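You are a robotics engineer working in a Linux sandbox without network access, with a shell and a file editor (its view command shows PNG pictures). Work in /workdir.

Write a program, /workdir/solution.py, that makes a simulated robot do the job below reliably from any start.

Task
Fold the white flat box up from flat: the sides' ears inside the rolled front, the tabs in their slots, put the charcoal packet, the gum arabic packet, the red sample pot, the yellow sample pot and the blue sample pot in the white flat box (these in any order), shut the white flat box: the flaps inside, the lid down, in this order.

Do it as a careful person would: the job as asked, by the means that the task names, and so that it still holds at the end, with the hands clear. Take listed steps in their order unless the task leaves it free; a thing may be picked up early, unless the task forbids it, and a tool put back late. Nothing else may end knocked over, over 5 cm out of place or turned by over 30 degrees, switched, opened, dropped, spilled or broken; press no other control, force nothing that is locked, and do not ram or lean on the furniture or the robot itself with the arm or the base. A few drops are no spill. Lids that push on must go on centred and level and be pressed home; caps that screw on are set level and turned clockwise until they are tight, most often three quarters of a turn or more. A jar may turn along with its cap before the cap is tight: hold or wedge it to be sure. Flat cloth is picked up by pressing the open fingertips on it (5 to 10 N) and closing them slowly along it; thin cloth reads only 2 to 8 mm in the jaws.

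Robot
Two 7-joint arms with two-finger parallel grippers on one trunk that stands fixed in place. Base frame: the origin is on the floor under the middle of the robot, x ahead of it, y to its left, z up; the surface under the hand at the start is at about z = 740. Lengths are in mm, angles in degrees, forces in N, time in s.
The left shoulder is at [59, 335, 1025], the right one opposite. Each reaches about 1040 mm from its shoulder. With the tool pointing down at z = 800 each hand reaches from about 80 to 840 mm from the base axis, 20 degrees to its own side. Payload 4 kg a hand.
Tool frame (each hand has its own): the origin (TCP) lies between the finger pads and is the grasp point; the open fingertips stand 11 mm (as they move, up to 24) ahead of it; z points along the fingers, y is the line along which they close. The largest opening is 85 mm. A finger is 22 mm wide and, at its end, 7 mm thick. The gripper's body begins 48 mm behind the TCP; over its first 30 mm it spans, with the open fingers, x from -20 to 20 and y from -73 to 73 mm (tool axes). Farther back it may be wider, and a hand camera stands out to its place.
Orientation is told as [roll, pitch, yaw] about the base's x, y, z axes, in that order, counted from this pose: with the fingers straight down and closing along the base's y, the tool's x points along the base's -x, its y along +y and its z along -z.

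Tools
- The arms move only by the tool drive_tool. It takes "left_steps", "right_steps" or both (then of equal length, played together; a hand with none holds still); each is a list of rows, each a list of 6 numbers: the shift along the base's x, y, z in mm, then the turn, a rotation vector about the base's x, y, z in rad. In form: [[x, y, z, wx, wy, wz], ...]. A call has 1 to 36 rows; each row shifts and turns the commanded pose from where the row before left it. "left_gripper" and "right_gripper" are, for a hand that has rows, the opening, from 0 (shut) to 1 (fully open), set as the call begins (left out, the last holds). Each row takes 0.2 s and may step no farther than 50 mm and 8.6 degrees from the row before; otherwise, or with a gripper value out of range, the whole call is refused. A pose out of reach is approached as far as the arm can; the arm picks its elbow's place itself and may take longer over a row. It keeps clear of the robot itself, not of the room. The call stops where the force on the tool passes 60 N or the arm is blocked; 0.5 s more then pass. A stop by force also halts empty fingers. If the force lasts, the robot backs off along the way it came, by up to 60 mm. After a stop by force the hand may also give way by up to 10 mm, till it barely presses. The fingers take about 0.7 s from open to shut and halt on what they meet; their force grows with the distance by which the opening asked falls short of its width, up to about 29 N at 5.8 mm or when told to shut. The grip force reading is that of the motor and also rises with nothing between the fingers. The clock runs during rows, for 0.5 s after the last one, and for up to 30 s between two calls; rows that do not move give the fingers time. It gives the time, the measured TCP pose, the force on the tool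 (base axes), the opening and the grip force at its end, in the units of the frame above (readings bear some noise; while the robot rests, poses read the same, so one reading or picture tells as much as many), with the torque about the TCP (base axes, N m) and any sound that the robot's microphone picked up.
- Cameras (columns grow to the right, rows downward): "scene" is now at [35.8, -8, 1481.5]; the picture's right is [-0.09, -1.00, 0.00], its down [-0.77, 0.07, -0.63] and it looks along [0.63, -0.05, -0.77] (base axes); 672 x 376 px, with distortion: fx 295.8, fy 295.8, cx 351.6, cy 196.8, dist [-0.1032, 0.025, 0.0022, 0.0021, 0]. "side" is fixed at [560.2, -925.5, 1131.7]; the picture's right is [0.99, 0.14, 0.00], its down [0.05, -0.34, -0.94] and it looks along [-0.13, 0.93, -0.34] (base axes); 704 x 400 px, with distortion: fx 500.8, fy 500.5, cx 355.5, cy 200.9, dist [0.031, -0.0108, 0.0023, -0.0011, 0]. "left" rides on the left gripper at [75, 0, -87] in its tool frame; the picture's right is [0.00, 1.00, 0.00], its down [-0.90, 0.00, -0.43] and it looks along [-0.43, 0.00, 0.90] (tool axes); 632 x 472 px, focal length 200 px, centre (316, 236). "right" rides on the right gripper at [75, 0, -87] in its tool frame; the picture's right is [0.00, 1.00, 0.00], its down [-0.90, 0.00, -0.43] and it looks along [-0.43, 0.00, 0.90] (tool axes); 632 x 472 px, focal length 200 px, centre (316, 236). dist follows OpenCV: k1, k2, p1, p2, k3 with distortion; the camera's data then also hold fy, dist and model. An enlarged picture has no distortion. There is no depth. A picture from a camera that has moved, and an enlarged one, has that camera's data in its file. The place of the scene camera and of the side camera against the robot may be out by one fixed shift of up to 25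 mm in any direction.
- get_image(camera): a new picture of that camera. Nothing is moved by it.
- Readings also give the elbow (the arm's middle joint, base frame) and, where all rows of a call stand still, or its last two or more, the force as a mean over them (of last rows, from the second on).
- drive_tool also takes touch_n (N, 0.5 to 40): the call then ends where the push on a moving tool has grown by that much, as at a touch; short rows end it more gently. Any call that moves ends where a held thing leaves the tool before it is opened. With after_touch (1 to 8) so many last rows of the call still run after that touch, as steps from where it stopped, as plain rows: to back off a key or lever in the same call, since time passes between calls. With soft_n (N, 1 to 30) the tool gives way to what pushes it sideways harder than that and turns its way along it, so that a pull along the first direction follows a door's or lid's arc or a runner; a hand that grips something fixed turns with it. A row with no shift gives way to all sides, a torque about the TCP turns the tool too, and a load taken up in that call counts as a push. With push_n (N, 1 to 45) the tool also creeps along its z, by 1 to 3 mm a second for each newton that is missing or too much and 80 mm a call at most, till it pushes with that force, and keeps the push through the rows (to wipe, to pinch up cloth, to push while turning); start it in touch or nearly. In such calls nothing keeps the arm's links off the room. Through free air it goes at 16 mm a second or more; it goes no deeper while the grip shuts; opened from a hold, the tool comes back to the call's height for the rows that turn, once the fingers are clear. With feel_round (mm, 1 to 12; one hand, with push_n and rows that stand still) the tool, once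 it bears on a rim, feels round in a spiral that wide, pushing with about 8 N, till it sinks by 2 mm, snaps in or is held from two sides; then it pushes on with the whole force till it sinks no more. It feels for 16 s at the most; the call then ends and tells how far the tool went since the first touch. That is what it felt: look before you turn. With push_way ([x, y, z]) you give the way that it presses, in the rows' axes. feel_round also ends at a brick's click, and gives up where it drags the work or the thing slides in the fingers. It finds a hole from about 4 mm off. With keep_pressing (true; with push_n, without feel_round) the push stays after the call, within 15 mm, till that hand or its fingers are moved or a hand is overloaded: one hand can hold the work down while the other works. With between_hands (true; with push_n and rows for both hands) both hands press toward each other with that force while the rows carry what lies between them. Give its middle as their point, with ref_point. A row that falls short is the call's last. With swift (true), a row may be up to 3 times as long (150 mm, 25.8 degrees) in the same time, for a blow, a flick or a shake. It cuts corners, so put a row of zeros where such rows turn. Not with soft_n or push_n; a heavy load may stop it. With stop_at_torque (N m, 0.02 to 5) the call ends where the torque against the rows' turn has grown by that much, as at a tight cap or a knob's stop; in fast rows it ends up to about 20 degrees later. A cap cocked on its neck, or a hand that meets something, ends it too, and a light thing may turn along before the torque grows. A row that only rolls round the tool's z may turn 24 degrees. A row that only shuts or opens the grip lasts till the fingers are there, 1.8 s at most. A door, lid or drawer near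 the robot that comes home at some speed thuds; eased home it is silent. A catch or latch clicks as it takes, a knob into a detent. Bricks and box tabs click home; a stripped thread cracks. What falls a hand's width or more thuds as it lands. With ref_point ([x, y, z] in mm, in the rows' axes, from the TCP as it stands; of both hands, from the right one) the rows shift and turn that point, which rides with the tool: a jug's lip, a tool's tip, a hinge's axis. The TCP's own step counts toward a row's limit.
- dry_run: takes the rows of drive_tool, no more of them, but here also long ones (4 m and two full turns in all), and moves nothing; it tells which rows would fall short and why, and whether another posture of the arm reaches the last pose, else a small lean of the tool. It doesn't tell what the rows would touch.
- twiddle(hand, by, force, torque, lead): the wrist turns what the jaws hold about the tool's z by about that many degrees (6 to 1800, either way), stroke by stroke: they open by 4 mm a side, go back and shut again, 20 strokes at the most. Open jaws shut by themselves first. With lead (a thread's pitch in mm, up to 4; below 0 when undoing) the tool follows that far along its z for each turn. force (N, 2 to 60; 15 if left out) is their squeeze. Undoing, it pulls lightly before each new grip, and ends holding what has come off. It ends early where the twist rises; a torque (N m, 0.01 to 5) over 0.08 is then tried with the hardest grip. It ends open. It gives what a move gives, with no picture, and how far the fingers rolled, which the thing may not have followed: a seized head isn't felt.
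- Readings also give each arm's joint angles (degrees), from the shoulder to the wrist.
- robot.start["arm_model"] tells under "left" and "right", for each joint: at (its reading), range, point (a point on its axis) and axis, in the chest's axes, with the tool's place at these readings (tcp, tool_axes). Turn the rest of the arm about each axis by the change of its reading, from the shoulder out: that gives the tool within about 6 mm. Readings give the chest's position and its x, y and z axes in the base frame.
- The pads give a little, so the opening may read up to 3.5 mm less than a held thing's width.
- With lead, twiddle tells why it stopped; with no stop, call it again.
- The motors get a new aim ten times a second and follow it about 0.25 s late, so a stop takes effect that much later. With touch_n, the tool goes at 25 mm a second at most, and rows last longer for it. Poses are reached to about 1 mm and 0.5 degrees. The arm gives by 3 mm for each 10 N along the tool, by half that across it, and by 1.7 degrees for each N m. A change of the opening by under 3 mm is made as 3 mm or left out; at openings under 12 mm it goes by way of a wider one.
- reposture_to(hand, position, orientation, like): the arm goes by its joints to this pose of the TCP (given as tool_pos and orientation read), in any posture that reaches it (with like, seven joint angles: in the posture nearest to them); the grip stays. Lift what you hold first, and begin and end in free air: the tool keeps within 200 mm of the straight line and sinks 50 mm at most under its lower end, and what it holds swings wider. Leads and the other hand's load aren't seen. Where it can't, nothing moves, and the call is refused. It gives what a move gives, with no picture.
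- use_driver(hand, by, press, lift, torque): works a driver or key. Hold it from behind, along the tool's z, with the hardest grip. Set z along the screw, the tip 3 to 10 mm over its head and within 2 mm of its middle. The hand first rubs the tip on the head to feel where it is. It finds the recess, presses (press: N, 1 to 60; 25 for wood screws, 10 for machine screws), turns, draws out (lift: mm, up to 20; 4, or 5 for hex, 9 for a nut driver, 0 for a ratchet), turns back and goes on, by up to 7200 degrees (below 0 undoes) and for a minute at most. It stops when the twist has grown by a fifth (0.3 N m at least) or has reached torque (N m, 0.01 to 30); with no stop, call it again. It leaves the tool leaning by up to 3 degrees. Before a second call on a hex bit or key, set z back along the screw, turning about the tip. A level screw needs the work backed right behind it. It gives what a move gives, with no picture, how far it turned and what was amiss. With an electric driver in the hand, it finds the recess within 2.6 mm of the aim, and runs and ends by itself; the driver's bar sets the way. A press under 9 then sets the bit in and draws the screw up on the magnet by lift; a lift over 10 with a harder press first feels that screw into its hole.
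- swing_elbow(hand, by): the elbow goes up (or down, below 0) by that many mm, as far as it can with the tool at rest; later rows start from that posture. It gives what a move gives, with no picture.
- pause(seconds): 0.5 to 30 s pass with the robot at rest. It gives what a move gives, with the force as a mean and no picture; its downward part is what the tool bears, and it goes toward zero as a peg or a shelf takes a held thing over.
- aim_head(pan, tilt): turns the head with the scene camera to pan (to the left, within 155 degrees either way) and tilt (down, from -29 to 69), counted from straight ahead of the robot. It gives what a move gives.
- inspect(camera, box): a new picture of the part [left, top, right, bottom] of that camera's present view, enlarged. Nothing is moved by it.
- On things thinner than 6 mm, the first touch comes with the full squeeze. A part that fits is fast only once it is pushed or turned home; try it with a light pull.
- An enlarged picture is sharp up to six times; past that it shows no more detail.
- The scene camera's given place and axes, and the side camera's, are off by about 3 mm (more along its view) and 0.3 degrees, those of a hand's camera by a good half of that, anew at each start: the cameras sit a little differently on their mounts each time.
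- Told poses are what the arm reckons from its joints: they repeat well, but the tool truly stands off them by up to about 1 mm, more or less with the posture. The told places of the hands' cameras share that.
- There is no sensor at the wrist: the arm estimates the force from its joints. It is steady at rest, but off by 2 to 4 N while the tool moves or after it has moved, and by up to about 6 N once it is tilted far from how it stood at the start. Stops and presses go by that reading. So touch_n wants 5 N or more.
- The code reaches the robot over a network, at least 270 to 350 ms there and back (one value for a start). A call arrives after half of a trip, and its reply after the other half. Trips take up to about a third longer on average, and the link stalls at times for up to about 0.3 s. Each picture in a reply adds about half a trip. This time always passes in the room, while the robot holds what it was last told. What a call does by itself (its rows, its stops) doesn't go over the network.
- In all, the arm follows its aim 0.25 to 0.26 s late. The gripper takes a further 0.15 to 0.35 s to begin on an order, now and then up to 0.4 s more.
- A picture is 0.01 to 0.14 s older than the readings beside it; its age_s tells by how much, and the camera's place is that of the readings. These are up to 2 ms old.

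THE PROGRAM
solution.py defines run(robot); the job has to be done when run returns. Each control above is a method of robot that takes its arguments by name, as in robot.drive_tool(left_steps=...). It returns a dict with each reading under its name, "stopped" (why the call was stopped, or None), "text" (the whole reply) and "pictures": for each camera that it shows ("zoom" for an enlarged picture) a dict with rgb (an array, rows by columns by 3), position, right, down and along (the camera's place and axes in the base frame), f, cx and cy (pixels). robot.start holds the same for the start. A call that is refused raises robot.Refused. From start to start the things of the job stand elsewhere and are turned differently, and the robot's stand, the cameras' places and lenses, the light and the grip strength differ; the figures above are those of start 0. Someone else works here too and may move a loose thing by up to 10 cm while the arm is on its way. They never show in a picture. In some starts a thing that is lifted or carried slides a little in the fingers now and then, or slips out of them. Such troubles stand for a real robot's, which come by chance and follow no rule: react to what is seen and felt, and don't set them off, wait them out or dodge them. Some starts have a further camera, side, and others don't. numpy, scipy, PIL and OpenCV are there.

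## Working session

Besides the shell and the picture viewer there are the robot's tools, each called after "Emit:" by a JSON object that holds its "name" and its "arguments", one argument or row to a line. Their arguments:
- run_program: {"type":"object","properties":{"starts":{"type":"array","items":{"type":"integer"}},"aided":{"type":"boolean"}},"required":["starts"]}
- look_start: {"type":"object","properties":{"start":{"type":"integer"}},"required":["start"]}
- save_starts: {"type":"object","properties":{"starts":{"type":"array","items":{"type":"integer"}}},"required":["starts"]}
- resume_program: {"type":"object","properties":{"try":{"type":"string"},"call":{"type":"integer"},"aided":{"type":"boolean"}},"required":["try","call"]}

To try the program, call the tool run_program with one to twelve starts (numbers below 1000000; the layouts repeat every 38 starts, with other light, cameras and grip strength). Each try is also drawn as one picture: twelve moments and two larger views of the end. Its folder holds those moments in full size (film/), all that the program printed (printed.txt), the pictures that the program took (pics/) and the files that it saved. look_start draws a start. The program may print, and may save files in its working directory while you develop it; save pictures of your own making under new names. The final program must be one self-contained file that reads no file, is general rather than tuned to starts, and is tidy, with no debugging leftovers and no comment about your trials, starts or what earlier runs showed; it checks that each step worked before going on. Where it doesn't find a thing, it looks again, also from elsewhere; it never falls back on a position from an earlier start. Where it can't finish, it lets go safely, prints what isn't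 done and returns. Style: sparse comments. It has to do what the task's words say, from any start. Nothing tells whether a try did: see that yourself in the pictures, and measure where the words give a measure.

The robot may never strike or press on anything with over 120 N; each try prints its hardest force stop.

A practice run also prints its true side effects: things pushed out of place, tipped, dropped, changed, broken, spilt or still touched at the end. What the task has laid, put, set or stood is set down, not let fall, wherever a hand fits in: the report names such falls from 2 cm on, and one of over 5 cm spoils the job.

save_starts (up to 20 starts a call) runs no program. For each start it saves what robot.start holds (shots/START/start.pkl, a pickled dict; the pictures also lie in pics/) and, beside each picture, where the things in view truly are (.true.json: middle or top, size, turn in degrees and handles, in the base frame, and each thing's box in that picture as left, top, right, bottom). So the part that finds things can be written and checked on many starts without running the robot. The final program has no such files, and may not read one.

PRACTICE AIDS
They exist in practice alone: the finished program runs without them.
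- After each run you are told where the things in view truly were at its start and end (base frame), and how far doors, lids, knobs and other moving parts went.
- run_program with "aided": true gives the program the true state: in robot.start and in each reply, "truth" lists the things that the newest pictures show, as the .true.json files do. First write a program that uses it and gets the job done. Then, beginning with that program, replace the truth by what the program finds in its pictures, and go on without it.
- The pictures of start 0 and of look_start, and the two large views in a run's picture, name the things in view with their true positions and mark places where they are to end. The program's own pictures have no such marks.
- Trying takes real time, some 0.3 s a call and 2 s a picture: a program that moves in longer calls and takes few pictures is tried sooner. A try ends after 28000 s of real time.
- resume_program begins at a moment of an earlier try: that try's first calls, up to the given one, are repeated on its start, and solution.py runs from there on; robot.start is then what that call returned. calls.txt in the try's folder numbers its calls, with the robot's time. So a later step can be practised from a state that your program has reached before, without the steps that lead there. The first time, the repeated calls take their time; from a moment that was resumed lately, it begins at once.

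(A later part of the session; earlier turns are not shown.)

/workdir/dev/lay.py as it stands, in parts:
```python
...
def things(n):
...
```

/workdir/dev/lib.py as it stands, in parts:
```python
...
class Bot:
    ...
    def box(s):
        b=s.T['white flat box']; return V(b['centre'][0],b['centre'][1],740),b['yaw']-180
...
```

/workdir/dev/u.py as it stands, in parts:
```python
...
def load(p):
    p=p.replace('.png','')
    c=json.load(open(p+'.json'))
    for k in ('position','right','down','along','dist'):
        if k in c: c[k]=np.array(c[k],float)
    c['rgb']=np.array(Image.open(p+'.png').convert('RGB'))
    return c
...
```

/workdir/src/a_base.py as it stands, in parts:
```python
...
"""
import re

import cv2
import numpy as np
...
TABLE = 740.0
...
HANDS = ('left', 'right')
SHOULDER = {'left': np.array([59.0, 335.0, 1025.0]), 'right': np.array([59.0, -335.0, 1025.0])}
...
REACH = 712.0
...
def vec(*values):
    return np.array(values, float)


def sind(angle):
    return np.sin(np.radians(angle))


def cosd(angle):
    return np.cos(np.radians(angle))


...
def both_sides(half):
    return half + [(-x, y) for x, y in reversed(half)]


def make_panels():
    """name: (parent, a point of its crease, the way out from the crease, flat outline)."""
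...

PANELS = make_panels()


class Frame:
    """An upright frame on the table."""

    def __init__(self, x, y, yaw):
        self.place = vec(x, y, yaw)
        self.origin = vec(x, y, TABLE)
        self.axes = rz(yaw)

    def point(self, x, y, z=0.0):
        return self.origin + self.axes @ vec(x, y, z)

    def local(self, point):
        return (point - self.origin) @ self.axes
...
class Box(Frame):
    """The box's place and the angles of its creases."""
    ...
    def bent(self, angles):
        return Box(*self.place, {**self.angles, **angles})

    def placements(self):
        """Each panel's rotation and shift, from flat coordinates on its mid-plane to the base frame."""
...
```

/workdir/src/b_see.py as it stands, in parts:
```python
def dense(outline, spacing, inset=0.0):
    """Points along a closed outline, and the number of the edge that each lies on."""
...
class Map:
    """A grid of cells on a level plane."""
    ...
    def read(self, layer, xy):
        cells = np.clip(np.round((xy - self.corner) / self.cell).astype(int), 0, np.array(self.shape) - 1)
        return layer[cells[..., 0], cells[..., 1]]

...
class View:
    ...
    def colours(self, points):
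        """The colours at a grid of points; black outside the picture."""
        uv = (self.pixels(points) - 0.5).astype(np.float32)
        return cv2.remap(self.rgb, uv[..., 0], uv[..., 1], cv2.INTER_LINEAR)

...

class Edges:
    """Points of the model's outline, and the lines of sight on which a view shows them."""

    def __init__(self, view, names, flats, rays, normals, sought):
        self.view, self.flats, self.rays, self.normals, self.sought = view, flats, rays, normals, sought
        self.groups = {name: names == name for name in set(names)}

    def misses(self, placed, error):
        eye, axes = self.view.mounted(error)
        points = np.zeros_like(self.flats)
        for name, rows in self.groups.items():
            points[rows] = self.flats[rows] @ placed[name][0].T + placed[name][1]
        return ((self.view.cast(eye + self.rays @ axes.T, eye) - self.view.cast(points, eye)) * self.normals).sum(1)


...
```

View /workdir/t.png

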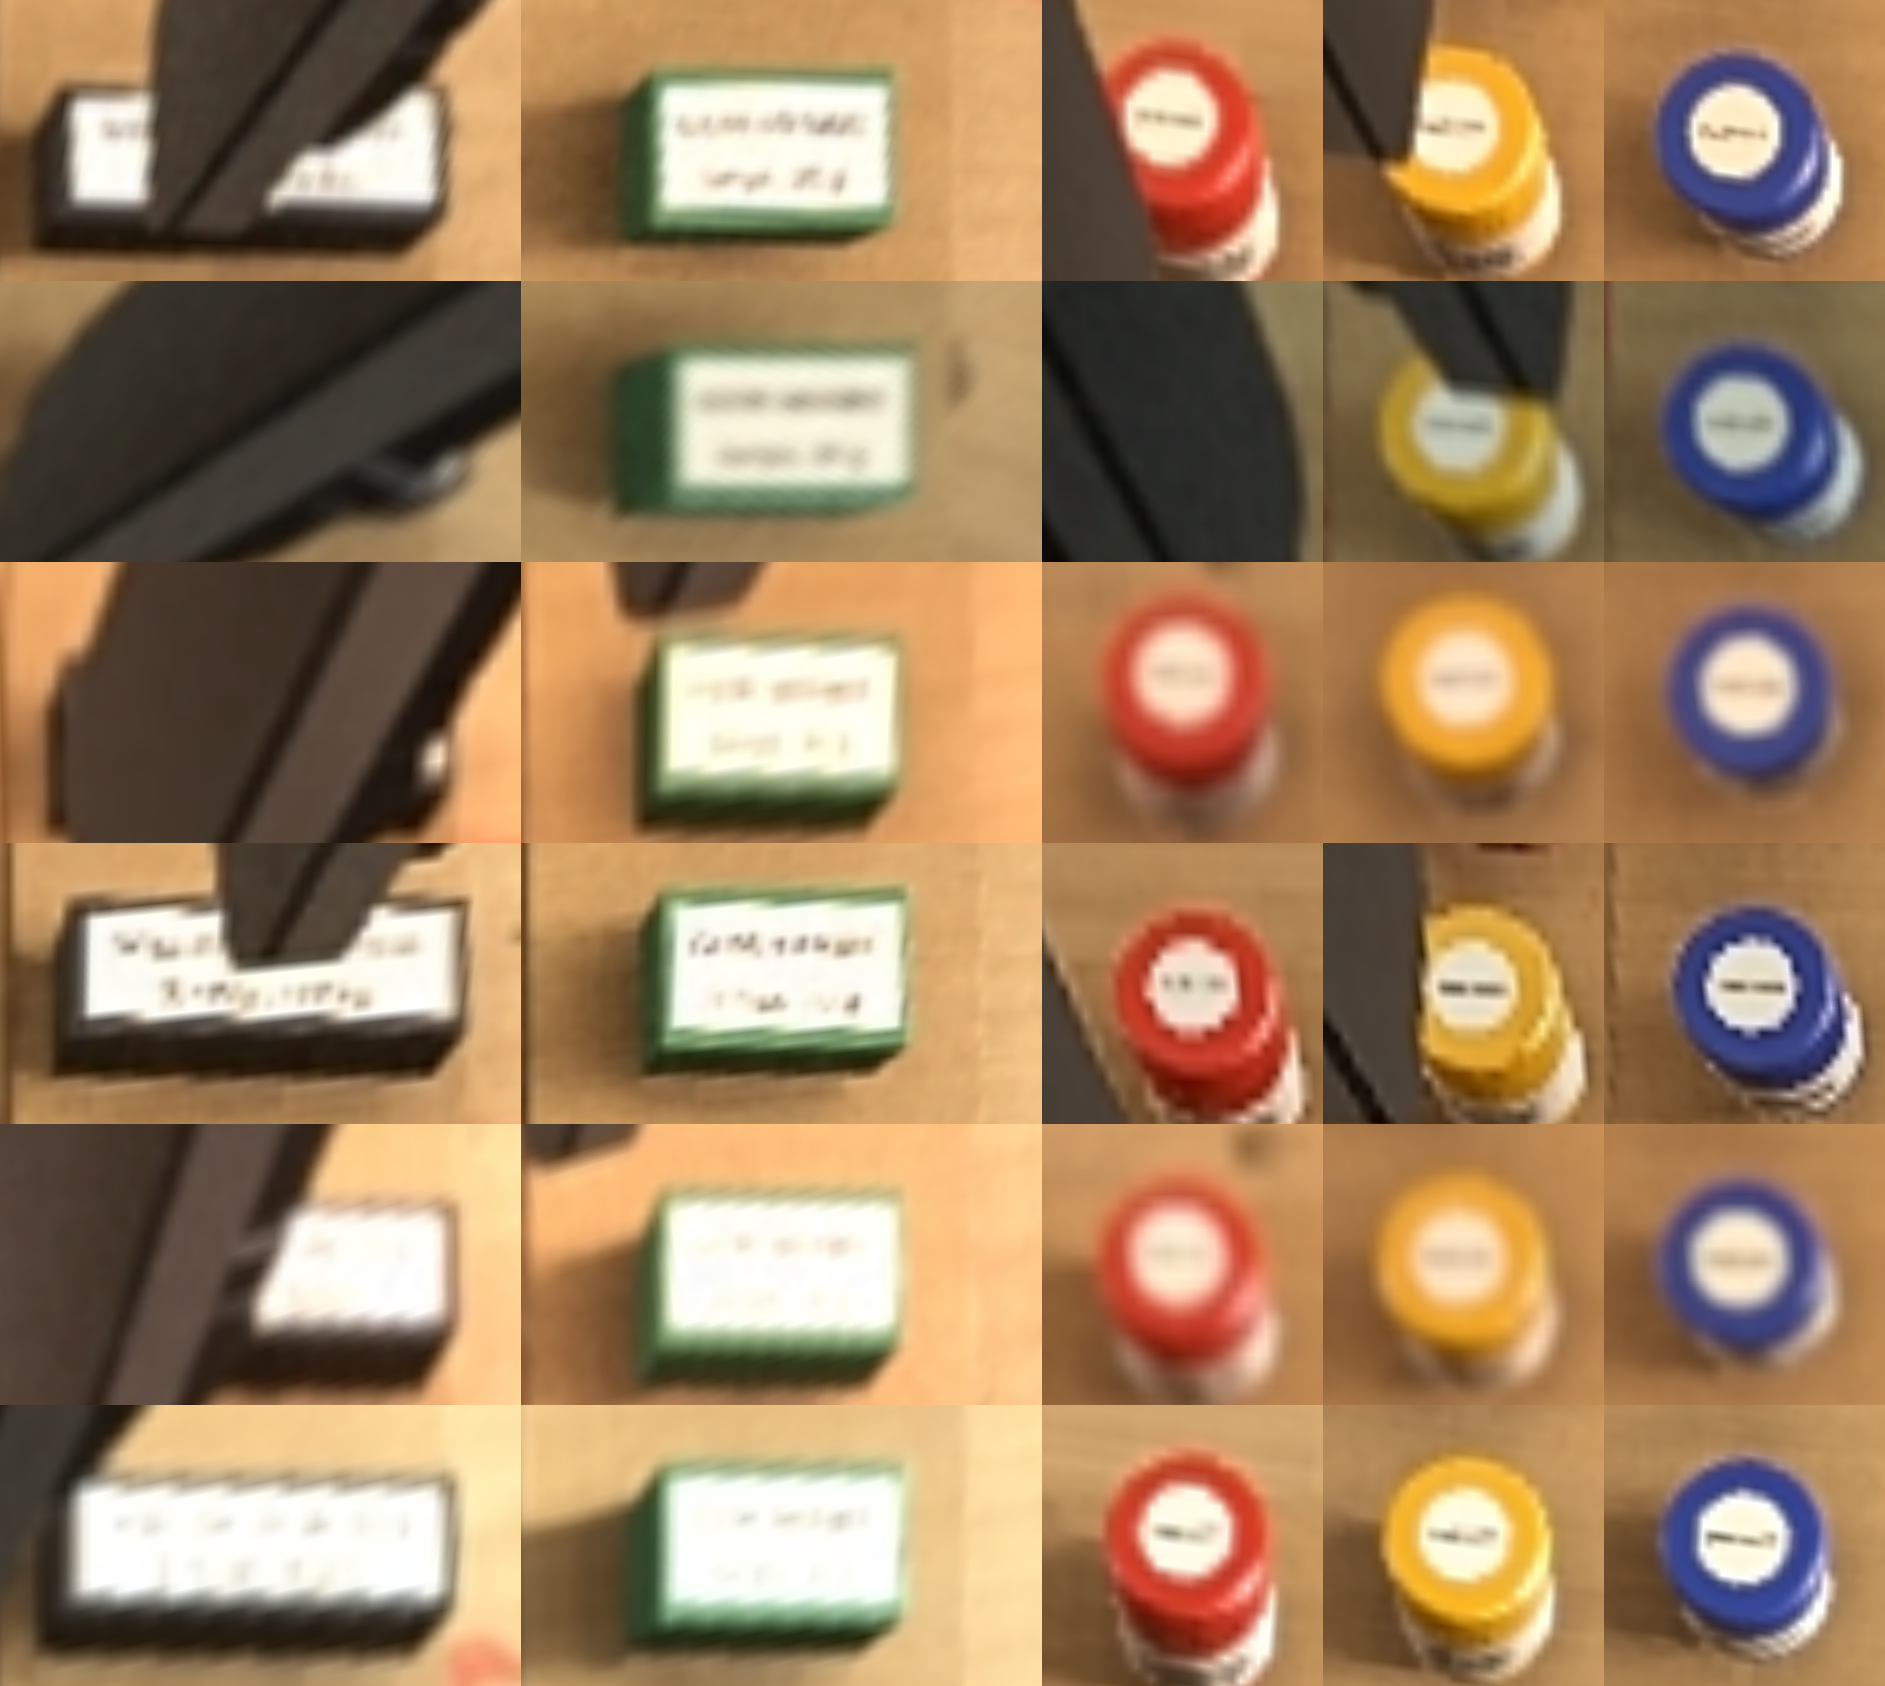

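```bash
cd /workdir/src; python3 - <<'E'
s=open('a_base.py').read()
s=s.replace("import re\n","import re\nfrom collections import namedtuple\n")
s=s.replace('''PANELS = make_panels()
''','''PANELS = make_panels()

# size and label: length, width (, height); rim: colour round the label; slot: x, y and the
# hand's yaw in the box; pinch: the fingertips' height over the thing's foot
Good = namedtuple('Good', 'hand size label rim slot pinch')
GOODS = {
    'gum arabic packet': Good('right', (62, 40, 20), (56, 32), 'green', (44, -32, 90), 7),
    'charcoal packet': Good('right', (100, 34, 18), (90, 27), 'black', (-25, 26, 180), 6),
    'blue sample pot': Good('left', (41, 41, 31), (23.5, 23.5), 'blue', (-55, -26.5, 180), 17),
    'red sample pot': Good('left', (41, 41, 31), (23.5, 23.5), 'red', (-6, -26.5, 180), 17),
    'yellow sample pot': Good('left', (41, 41, 31), (23.5, 23.5), 'yellow', (55, 24.5, 180), 21),
}
BOARD = 8.0
BOARD_SIZE = {'left': (240, 100), 'right': (240, 120)}
''')
open('a_base.py','w').write(s)
s=open('b_see.py').read()
s=s.replace('''

class Edges:''','''
    def label(self, good, middle, half, foot):
        """The middle and yaw of a thing's white label, if it stands at the height foot; None if it is not seen."""
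        grid = Map(middle, half, 1.0 if half > 90 else 0.5, TABLE + foot + good.size[2])
        rgb = self.colours(grid.points)
        white = cv2.GaussianBlur(rgb.min(-1), (0, 0), 0.6 / grid.cell)
        roundish = good.label[0] == good.label[1]
        best = (0.2, None)
        for level in np.linspace(0.25, 0.9, 9) * white.max():
            outlines, nesting = cv2.findContours((white > level).astype(np.uint8), cv2.RETR_CCOMP, cv2.CHAIN_APPROX_NONE)
            for outline, (*_, parent) in zip(outlines, nesting[0] if outlines else []):
                if parent >= 0 or len(outline) * grid.cell < 2 * good.label[1]:
                    continue
                hull = cv2.convexHull(grid.corner.astype(np.float32) + grid.cell * outline[:, 0, ::-1].astype(np.float32))
                centre, (length, width), yaw = cv2.minAreaRect(hull)
                if length < width:
                    length, width, yaw = width, length, yaw + 90
                fill = cv2.contourArea(hull) / (length * width + 1e-6)
                misfit = max(np.abs(vec(length, width) + grid.cell - good.label).max() / good.label[1],
                             2 * abs(fill - (0.79 if roundish else 0.97)))
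                if misfit < best[0] and self.rim(good, Frame(*centre, yaw), grid.points[0, 0, 2]) == good.rim:
                    if roundish:
                        moments = cv2.moments(hull - np.float32(centre))
                        centre = centre + vec(moments['m10'], moments['m01']) / moments['m00']
                    best = misfit, (vec(*centre, grid.points[0, 0, 2]), yaw)
        return best[1]

    def rim(self, good, frame, z):
        """The name of the colour round a label."""
        if good.label[0] == good.label[1]:
            ring = np.array([(cosd(a), sind(a)) for a in range(0, 360, 10)]) * good.label[0] / 2
            inside, outside = ring * 0.7, ring * 1.35
        else:
            corners = np.array(both_sides([(1, 1), (1, -1)])) * good.label / 2
            inside, outside = (dense(corners + np.sign(corners) * by, 4)[0] for by in (-3, 2.5))
        label, rim = (self.colours((np.c_[xy, np.full(len(xy), z - TABLE)] @ frame.axes.T + frame.origin)[None])[0]
                      for xy in (inside, outside))
        red, green, blue = (rim / (np.percentile(label, 75, axis=0) + 1)).T
        shares = {'red': (green < 0.55 * red) & (blue < 0.55 * red),
                  'yellow': (green >= 0.55 * red) & (green < 1.1 * red) & (blue < 0.5 * green),
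                  'blue': (blue > 1.3 * green) & (blue > 1.5 * red),
                  'green': (green > 1.05 * red) & (green > 1.1 * blue),
                  'black': np.maximum(red, green) < 0.6}
        return next((name for name, share in shares.items() if share.mean() > 0.6), None)


class Edges:''')
open('b_see.py','w').write(s)
E
cat > e_plan.py <<'E'


# What a step needs of the box's place: where each wrist goes, and where fingers come down on the table.
Need = namedtuple('Need', 'left right spots')
NEEDS = {
    'front': Need([(150, 28, 315), (125, 100, 335), (0, 290, 300), (70, 190, 330)], [(0, -55, 275)],
                  [(153, 28), (70, 196)]),
    'back ears': Need([(0, 73, 350)], [(125, -90, 340)], []),
    'far wing': Need([(0, -20, 280)], [(138, -222, 315)], [(141, -222), (0, -175)]),
    'near wing': Need([(0, -20, 280)], [], [(-141, -222), (0, -175)]),
    'flap': Need([(0, -20, 280)], [(25, -325, 315)], [(25, -326), (0, -175)]),
    'packing': Need([(55, 25, 430)], [(44, -32, 420), (-25, 26, 420)], [(0, -290)]),
}


class Room:
    """Tells where on the table the box can stand for a step."""

    def __init__(self, table, obstacles):
        self.table = table
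        self.obstacles = obstacles

    @staticmethod
    def carried(places, points):
        c, s = cosd(places[:, 2:]), sind(places[:, 2:])
        x, y = np.asarray(points, float)[:, :2].T
        return np.stack([places[:, :1] + c * x - s * y, places[:, 1:2] + s * x + c * y], -1)

    def clearance(self, xy):
        gaps = []
        for frame, size in self.obstacles:
            out = np.abs((xy - frame.origin[:2]) @ frame.axes[:2, :2]) - np.array(size) / 2
            gaps.append(np.linalg.norm(np.maximum(out, 0), axis=-1) + np.minimum(out.max(-1), 0))
        return np.min(gaps, 0)

    def on_table(self, xy):
        return np.minimum(xy[..., 0] - self.table[0], self.table[1] - xy[..., 0]).min(-1)

    @staticmethod
    def footprint(box):
        placed = Box(0, 0, 0, box.angles).placements()
        points = np.vstack([np.c_[flat, np.zeros(len(flat))] @ placed[name][0].T + placed[name][1]
                            for name, (*_, outline) in PANELS.items() for flat in [dense(outline, 25)[0]]])
        return points[(np.abs(points[:, 0]) > 80) | (points[:, 1] > 60) | (points[:, 1] < -260)]

    def slack(self, places, step):
        """By how many mm these places meet a step's needs."""
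        need = NEEDS[step]
        slacks = [self.on_table(self.carried(places, PANELS['floor'][3])) + 15, 2 * (30 - np.abs(places[:, 2]))]
        for hand, wrists in zip(HANDS, need):
            if wrists:
                level = np.linalg.norm(self.carried(places, wrists) - SHOULDER[hand][:2], axis=-1)
                slacks.append(REACH - np.hypot(level, TABLE + np.array(wrists)[:, 2] - SHOULDER[hand][2]).max(-1))
        if need.spots:
            spots = self.carried(places, need.spots)
            slacks += [self.clearance(spots).min(-1) - 16, self.on_table(spots) - 14]
        return np.min(slacks, 0)

    def better_place(self, box, steps):
        """None if the box stands well for the first step; else a place for it and for as many of the rest as can be."""
        here = box.place[None]
        if self.slack(here, steps[0])[0] >= 0:
            return None
        places = here + np.mgrid[-160:121:8, -120:161:8, -45:46:5].reshape(3, -1).T
        first = self.slack(places, steps[0])
        keep = np.argsort(-first)[:max(500, (first > 0).sum())]
        places, first = places[keep], first[keep]
        merit = 4 * np.minimum(first, 10) - 0.04 * np.linalg.norm(places - here, axis=1) - 0.15 * np.abs(places[:, 2])
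        for k, step in enumerate(steps[1:]):
            merit += 0.9 ** k * np.interp(self.slack(places, step), (-60, -1, 5, 12), (-16, -10, 0, 1))
        footprint = self.footprint(box)
        wanted = np.minimum(np.linspace(self.clearance(self.carried(here, footprint)).min() - 2, 30, 9), 4)
        for k in np.argsort(-merit)[:600]:
            if first[k] > self.slack(here, steps[0])[0] + 4 and (
                    self.clearance(self.carried(np.linspace(box.place, places[k], 9), footprint)).min(-1) >= wanted).all():
                return places[k]
        return None
E
cat > /tmp/t5.py <<'E'
import sys,pickle,time; sys.path.insert(0,'/workdir/dev')
exec(''.join(open('/workdir/src/'+f).read() for f in ('a_base.py','b_see.py','c_arms.py','d_sight.py','e_plan.py')))
from lay import things
D=pickle.load(open('/workdir/dev/tables.pkl','rb'))
for n in range(38):
    T=things(n); tp,tab=D[n]
    room=Room(tab,[(Frame(*T[k]['centre'][:2],T[k]['yaw']),T[k]['size'][:2]) for k in ('jar board','goods board')])
    b=Box(*tp,{'near side':82,'near front ear':-35,'near back ear':-35}); line='%2d %s e%.0f'%(n,np.round(tp).astype(int),tab[0]); t0=time.time()
    names=list(NEEDS)
    for i,st in enumerate(names):
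        p=room.better_place(b,[st] if i==0 else names[i:])
        if p is not None: b=Box(*p,b.angles); line+=' | %s->%s'%(st,np.round(p).astype(int))
        sl=room.slack(b.place[None],st)[0]
        if sl<3: line+=' !%s %.0f'%(st,sl)
        b=b.bent({'front':{'far side':89,'near side':89,'far back ear':-35,'far front ear':90,'near front ear':90,'front':90,'top':82,'inner':98},'back ears':{'far back ear':86,'near back ear':86},'far wing':{'far wing':92},'near wing':{'near wing':50},'flap':{'flap':92},'packing':{}}[st])
    print(line,'%.1fs'%(time.time()-t0))
E
python3 /tmp/t5.py
```

```text
 0 [619  -5  -1] e407 | front->[539   3  -1] | near wing->[563  19   4] 0.1s
 1 [621  90 -12] e407 | front->[581 114  -2] | back ears->[509  90  13] !near wing 1 0.0s
 2 [531 -18  -3] e305 | flap->[531  14  -3] 0.0s
 3 [593  87  26] e357 | back ears->[537 103   1] 0.0s
 4 [617  34  -2] e408 | front->[569  58   3] | back ears->[561  50   3] 0.0s
 5 [583  -3  -5] e357 | front->[543  13   0] 0.0s
 6 [597  -2   4] e409 | front->[541   6  -1] | near wing->[557   6   4] 0.0s
 7 [601  23   6] e409 | front->[561  47   1] | near wing->[577  47   1] 0.0s
 8 [644  93   9] e459 | front->[580 109  -1] | back ears->[564 117 -11] | near wing->[572  85  14] 0.1s
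 9 [634 139  -6] e409 | front->[594 163  -1] | back ears->[506 179  -6] | near wing->[514 147  19] 0.1s
10 [491  -9 -25] e306 | near wing->[491  15   0] 0.0s
11 [543  93  -5] e359 | flap->[543 125   0] 0.0s
12 [547  -9  -5] e361 | front->[531  -9   0] !flap 2 0.0s
13 [623  -9  -1] e406 | front->[527  -9  -1] | near wing->[559  -9   4] 0.0s
14 [637  26 -14] e409 | front->[565  58   1] 0.0s
15 [550 -16   1] e358 | front->[534  -8   1] | flap->[534  16   1] 0.0s
16 [644  84  -1] e457 | front->[548  84   4] !back ears 3 | near wing->[564 100  14] 0.1s
17 [595 141   8] e407 | back ears->[499 173  -2] | near wing->[515 149  18] 0.0s
18 [546 148 -16] e361 | near wing->[538 140  -1] 0.0s
19 [646 153 -26] e456 | front->[590 153  -1] | back ears->[550 113  -6] | near wing->[566  89  14] 0.1s
20 [600  70  27] e358 | back ears->[512 134   2] 0.0s
21 [522  98   1] e308 0.0s
22 [533  33 -30] e308 | front->[533  41   0] 0.0s
23 [610  30  21] e407 | front->[562  54   1] 0.0s
24 [591  29   6] e408 | front->[559  45   1] !near wing 1 | flap->[559  61   1] 0.0s
25 [558 -58 -26] e356 | front->[510 -50  -1] | near wing->[526 -42  -1] 0.0s
26 [659  88  11] e457 | front->[579 104   1] | back ears->[563 120 -14] | near wing->[563  96  16] 0.1s
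27 [650 121   4] e408 | front->[586 129  -1] | back ears->[514  89  14] 0.0s
28 [657 121 -13] e457 | front->[593 145   2] | back ears->[561 145 -18] | near wing->[561 129  17] | packing->[553 121   2] 0.1s
29 [602 -37  29] e408 | front->[538   3  -1] | near wing->[562   3   4] 0.0s
30 [666 120  -4] e455 | front->[586 128   1] | back ears->[562 136 -19] | near wing->[562 136  16] | packing->[546 128   1] 0.1s
31 [594 141  18] e406 | back ears->[506 165  -2] | near wing->[522 149  13] 0.0s
32 [626 -20  19] e408 | front->[546  20  -1] | near wing->[562  20   4] 0.0s
33 [613  -9  -8] e409 | front->[549  15   2] | near wing->[549  15   7] 0.0s
34 [634  30 -25] e409 | front->[570  70   0] | back ears->[538  54  10] 0.0s
35 [619 -34  33] e408 | front->[547   6   3] | near wing->[563   6   3] 0.0s
36 [551  45  -4] e356 0.0s
37 [499 102  -5] e307 0.0s
```

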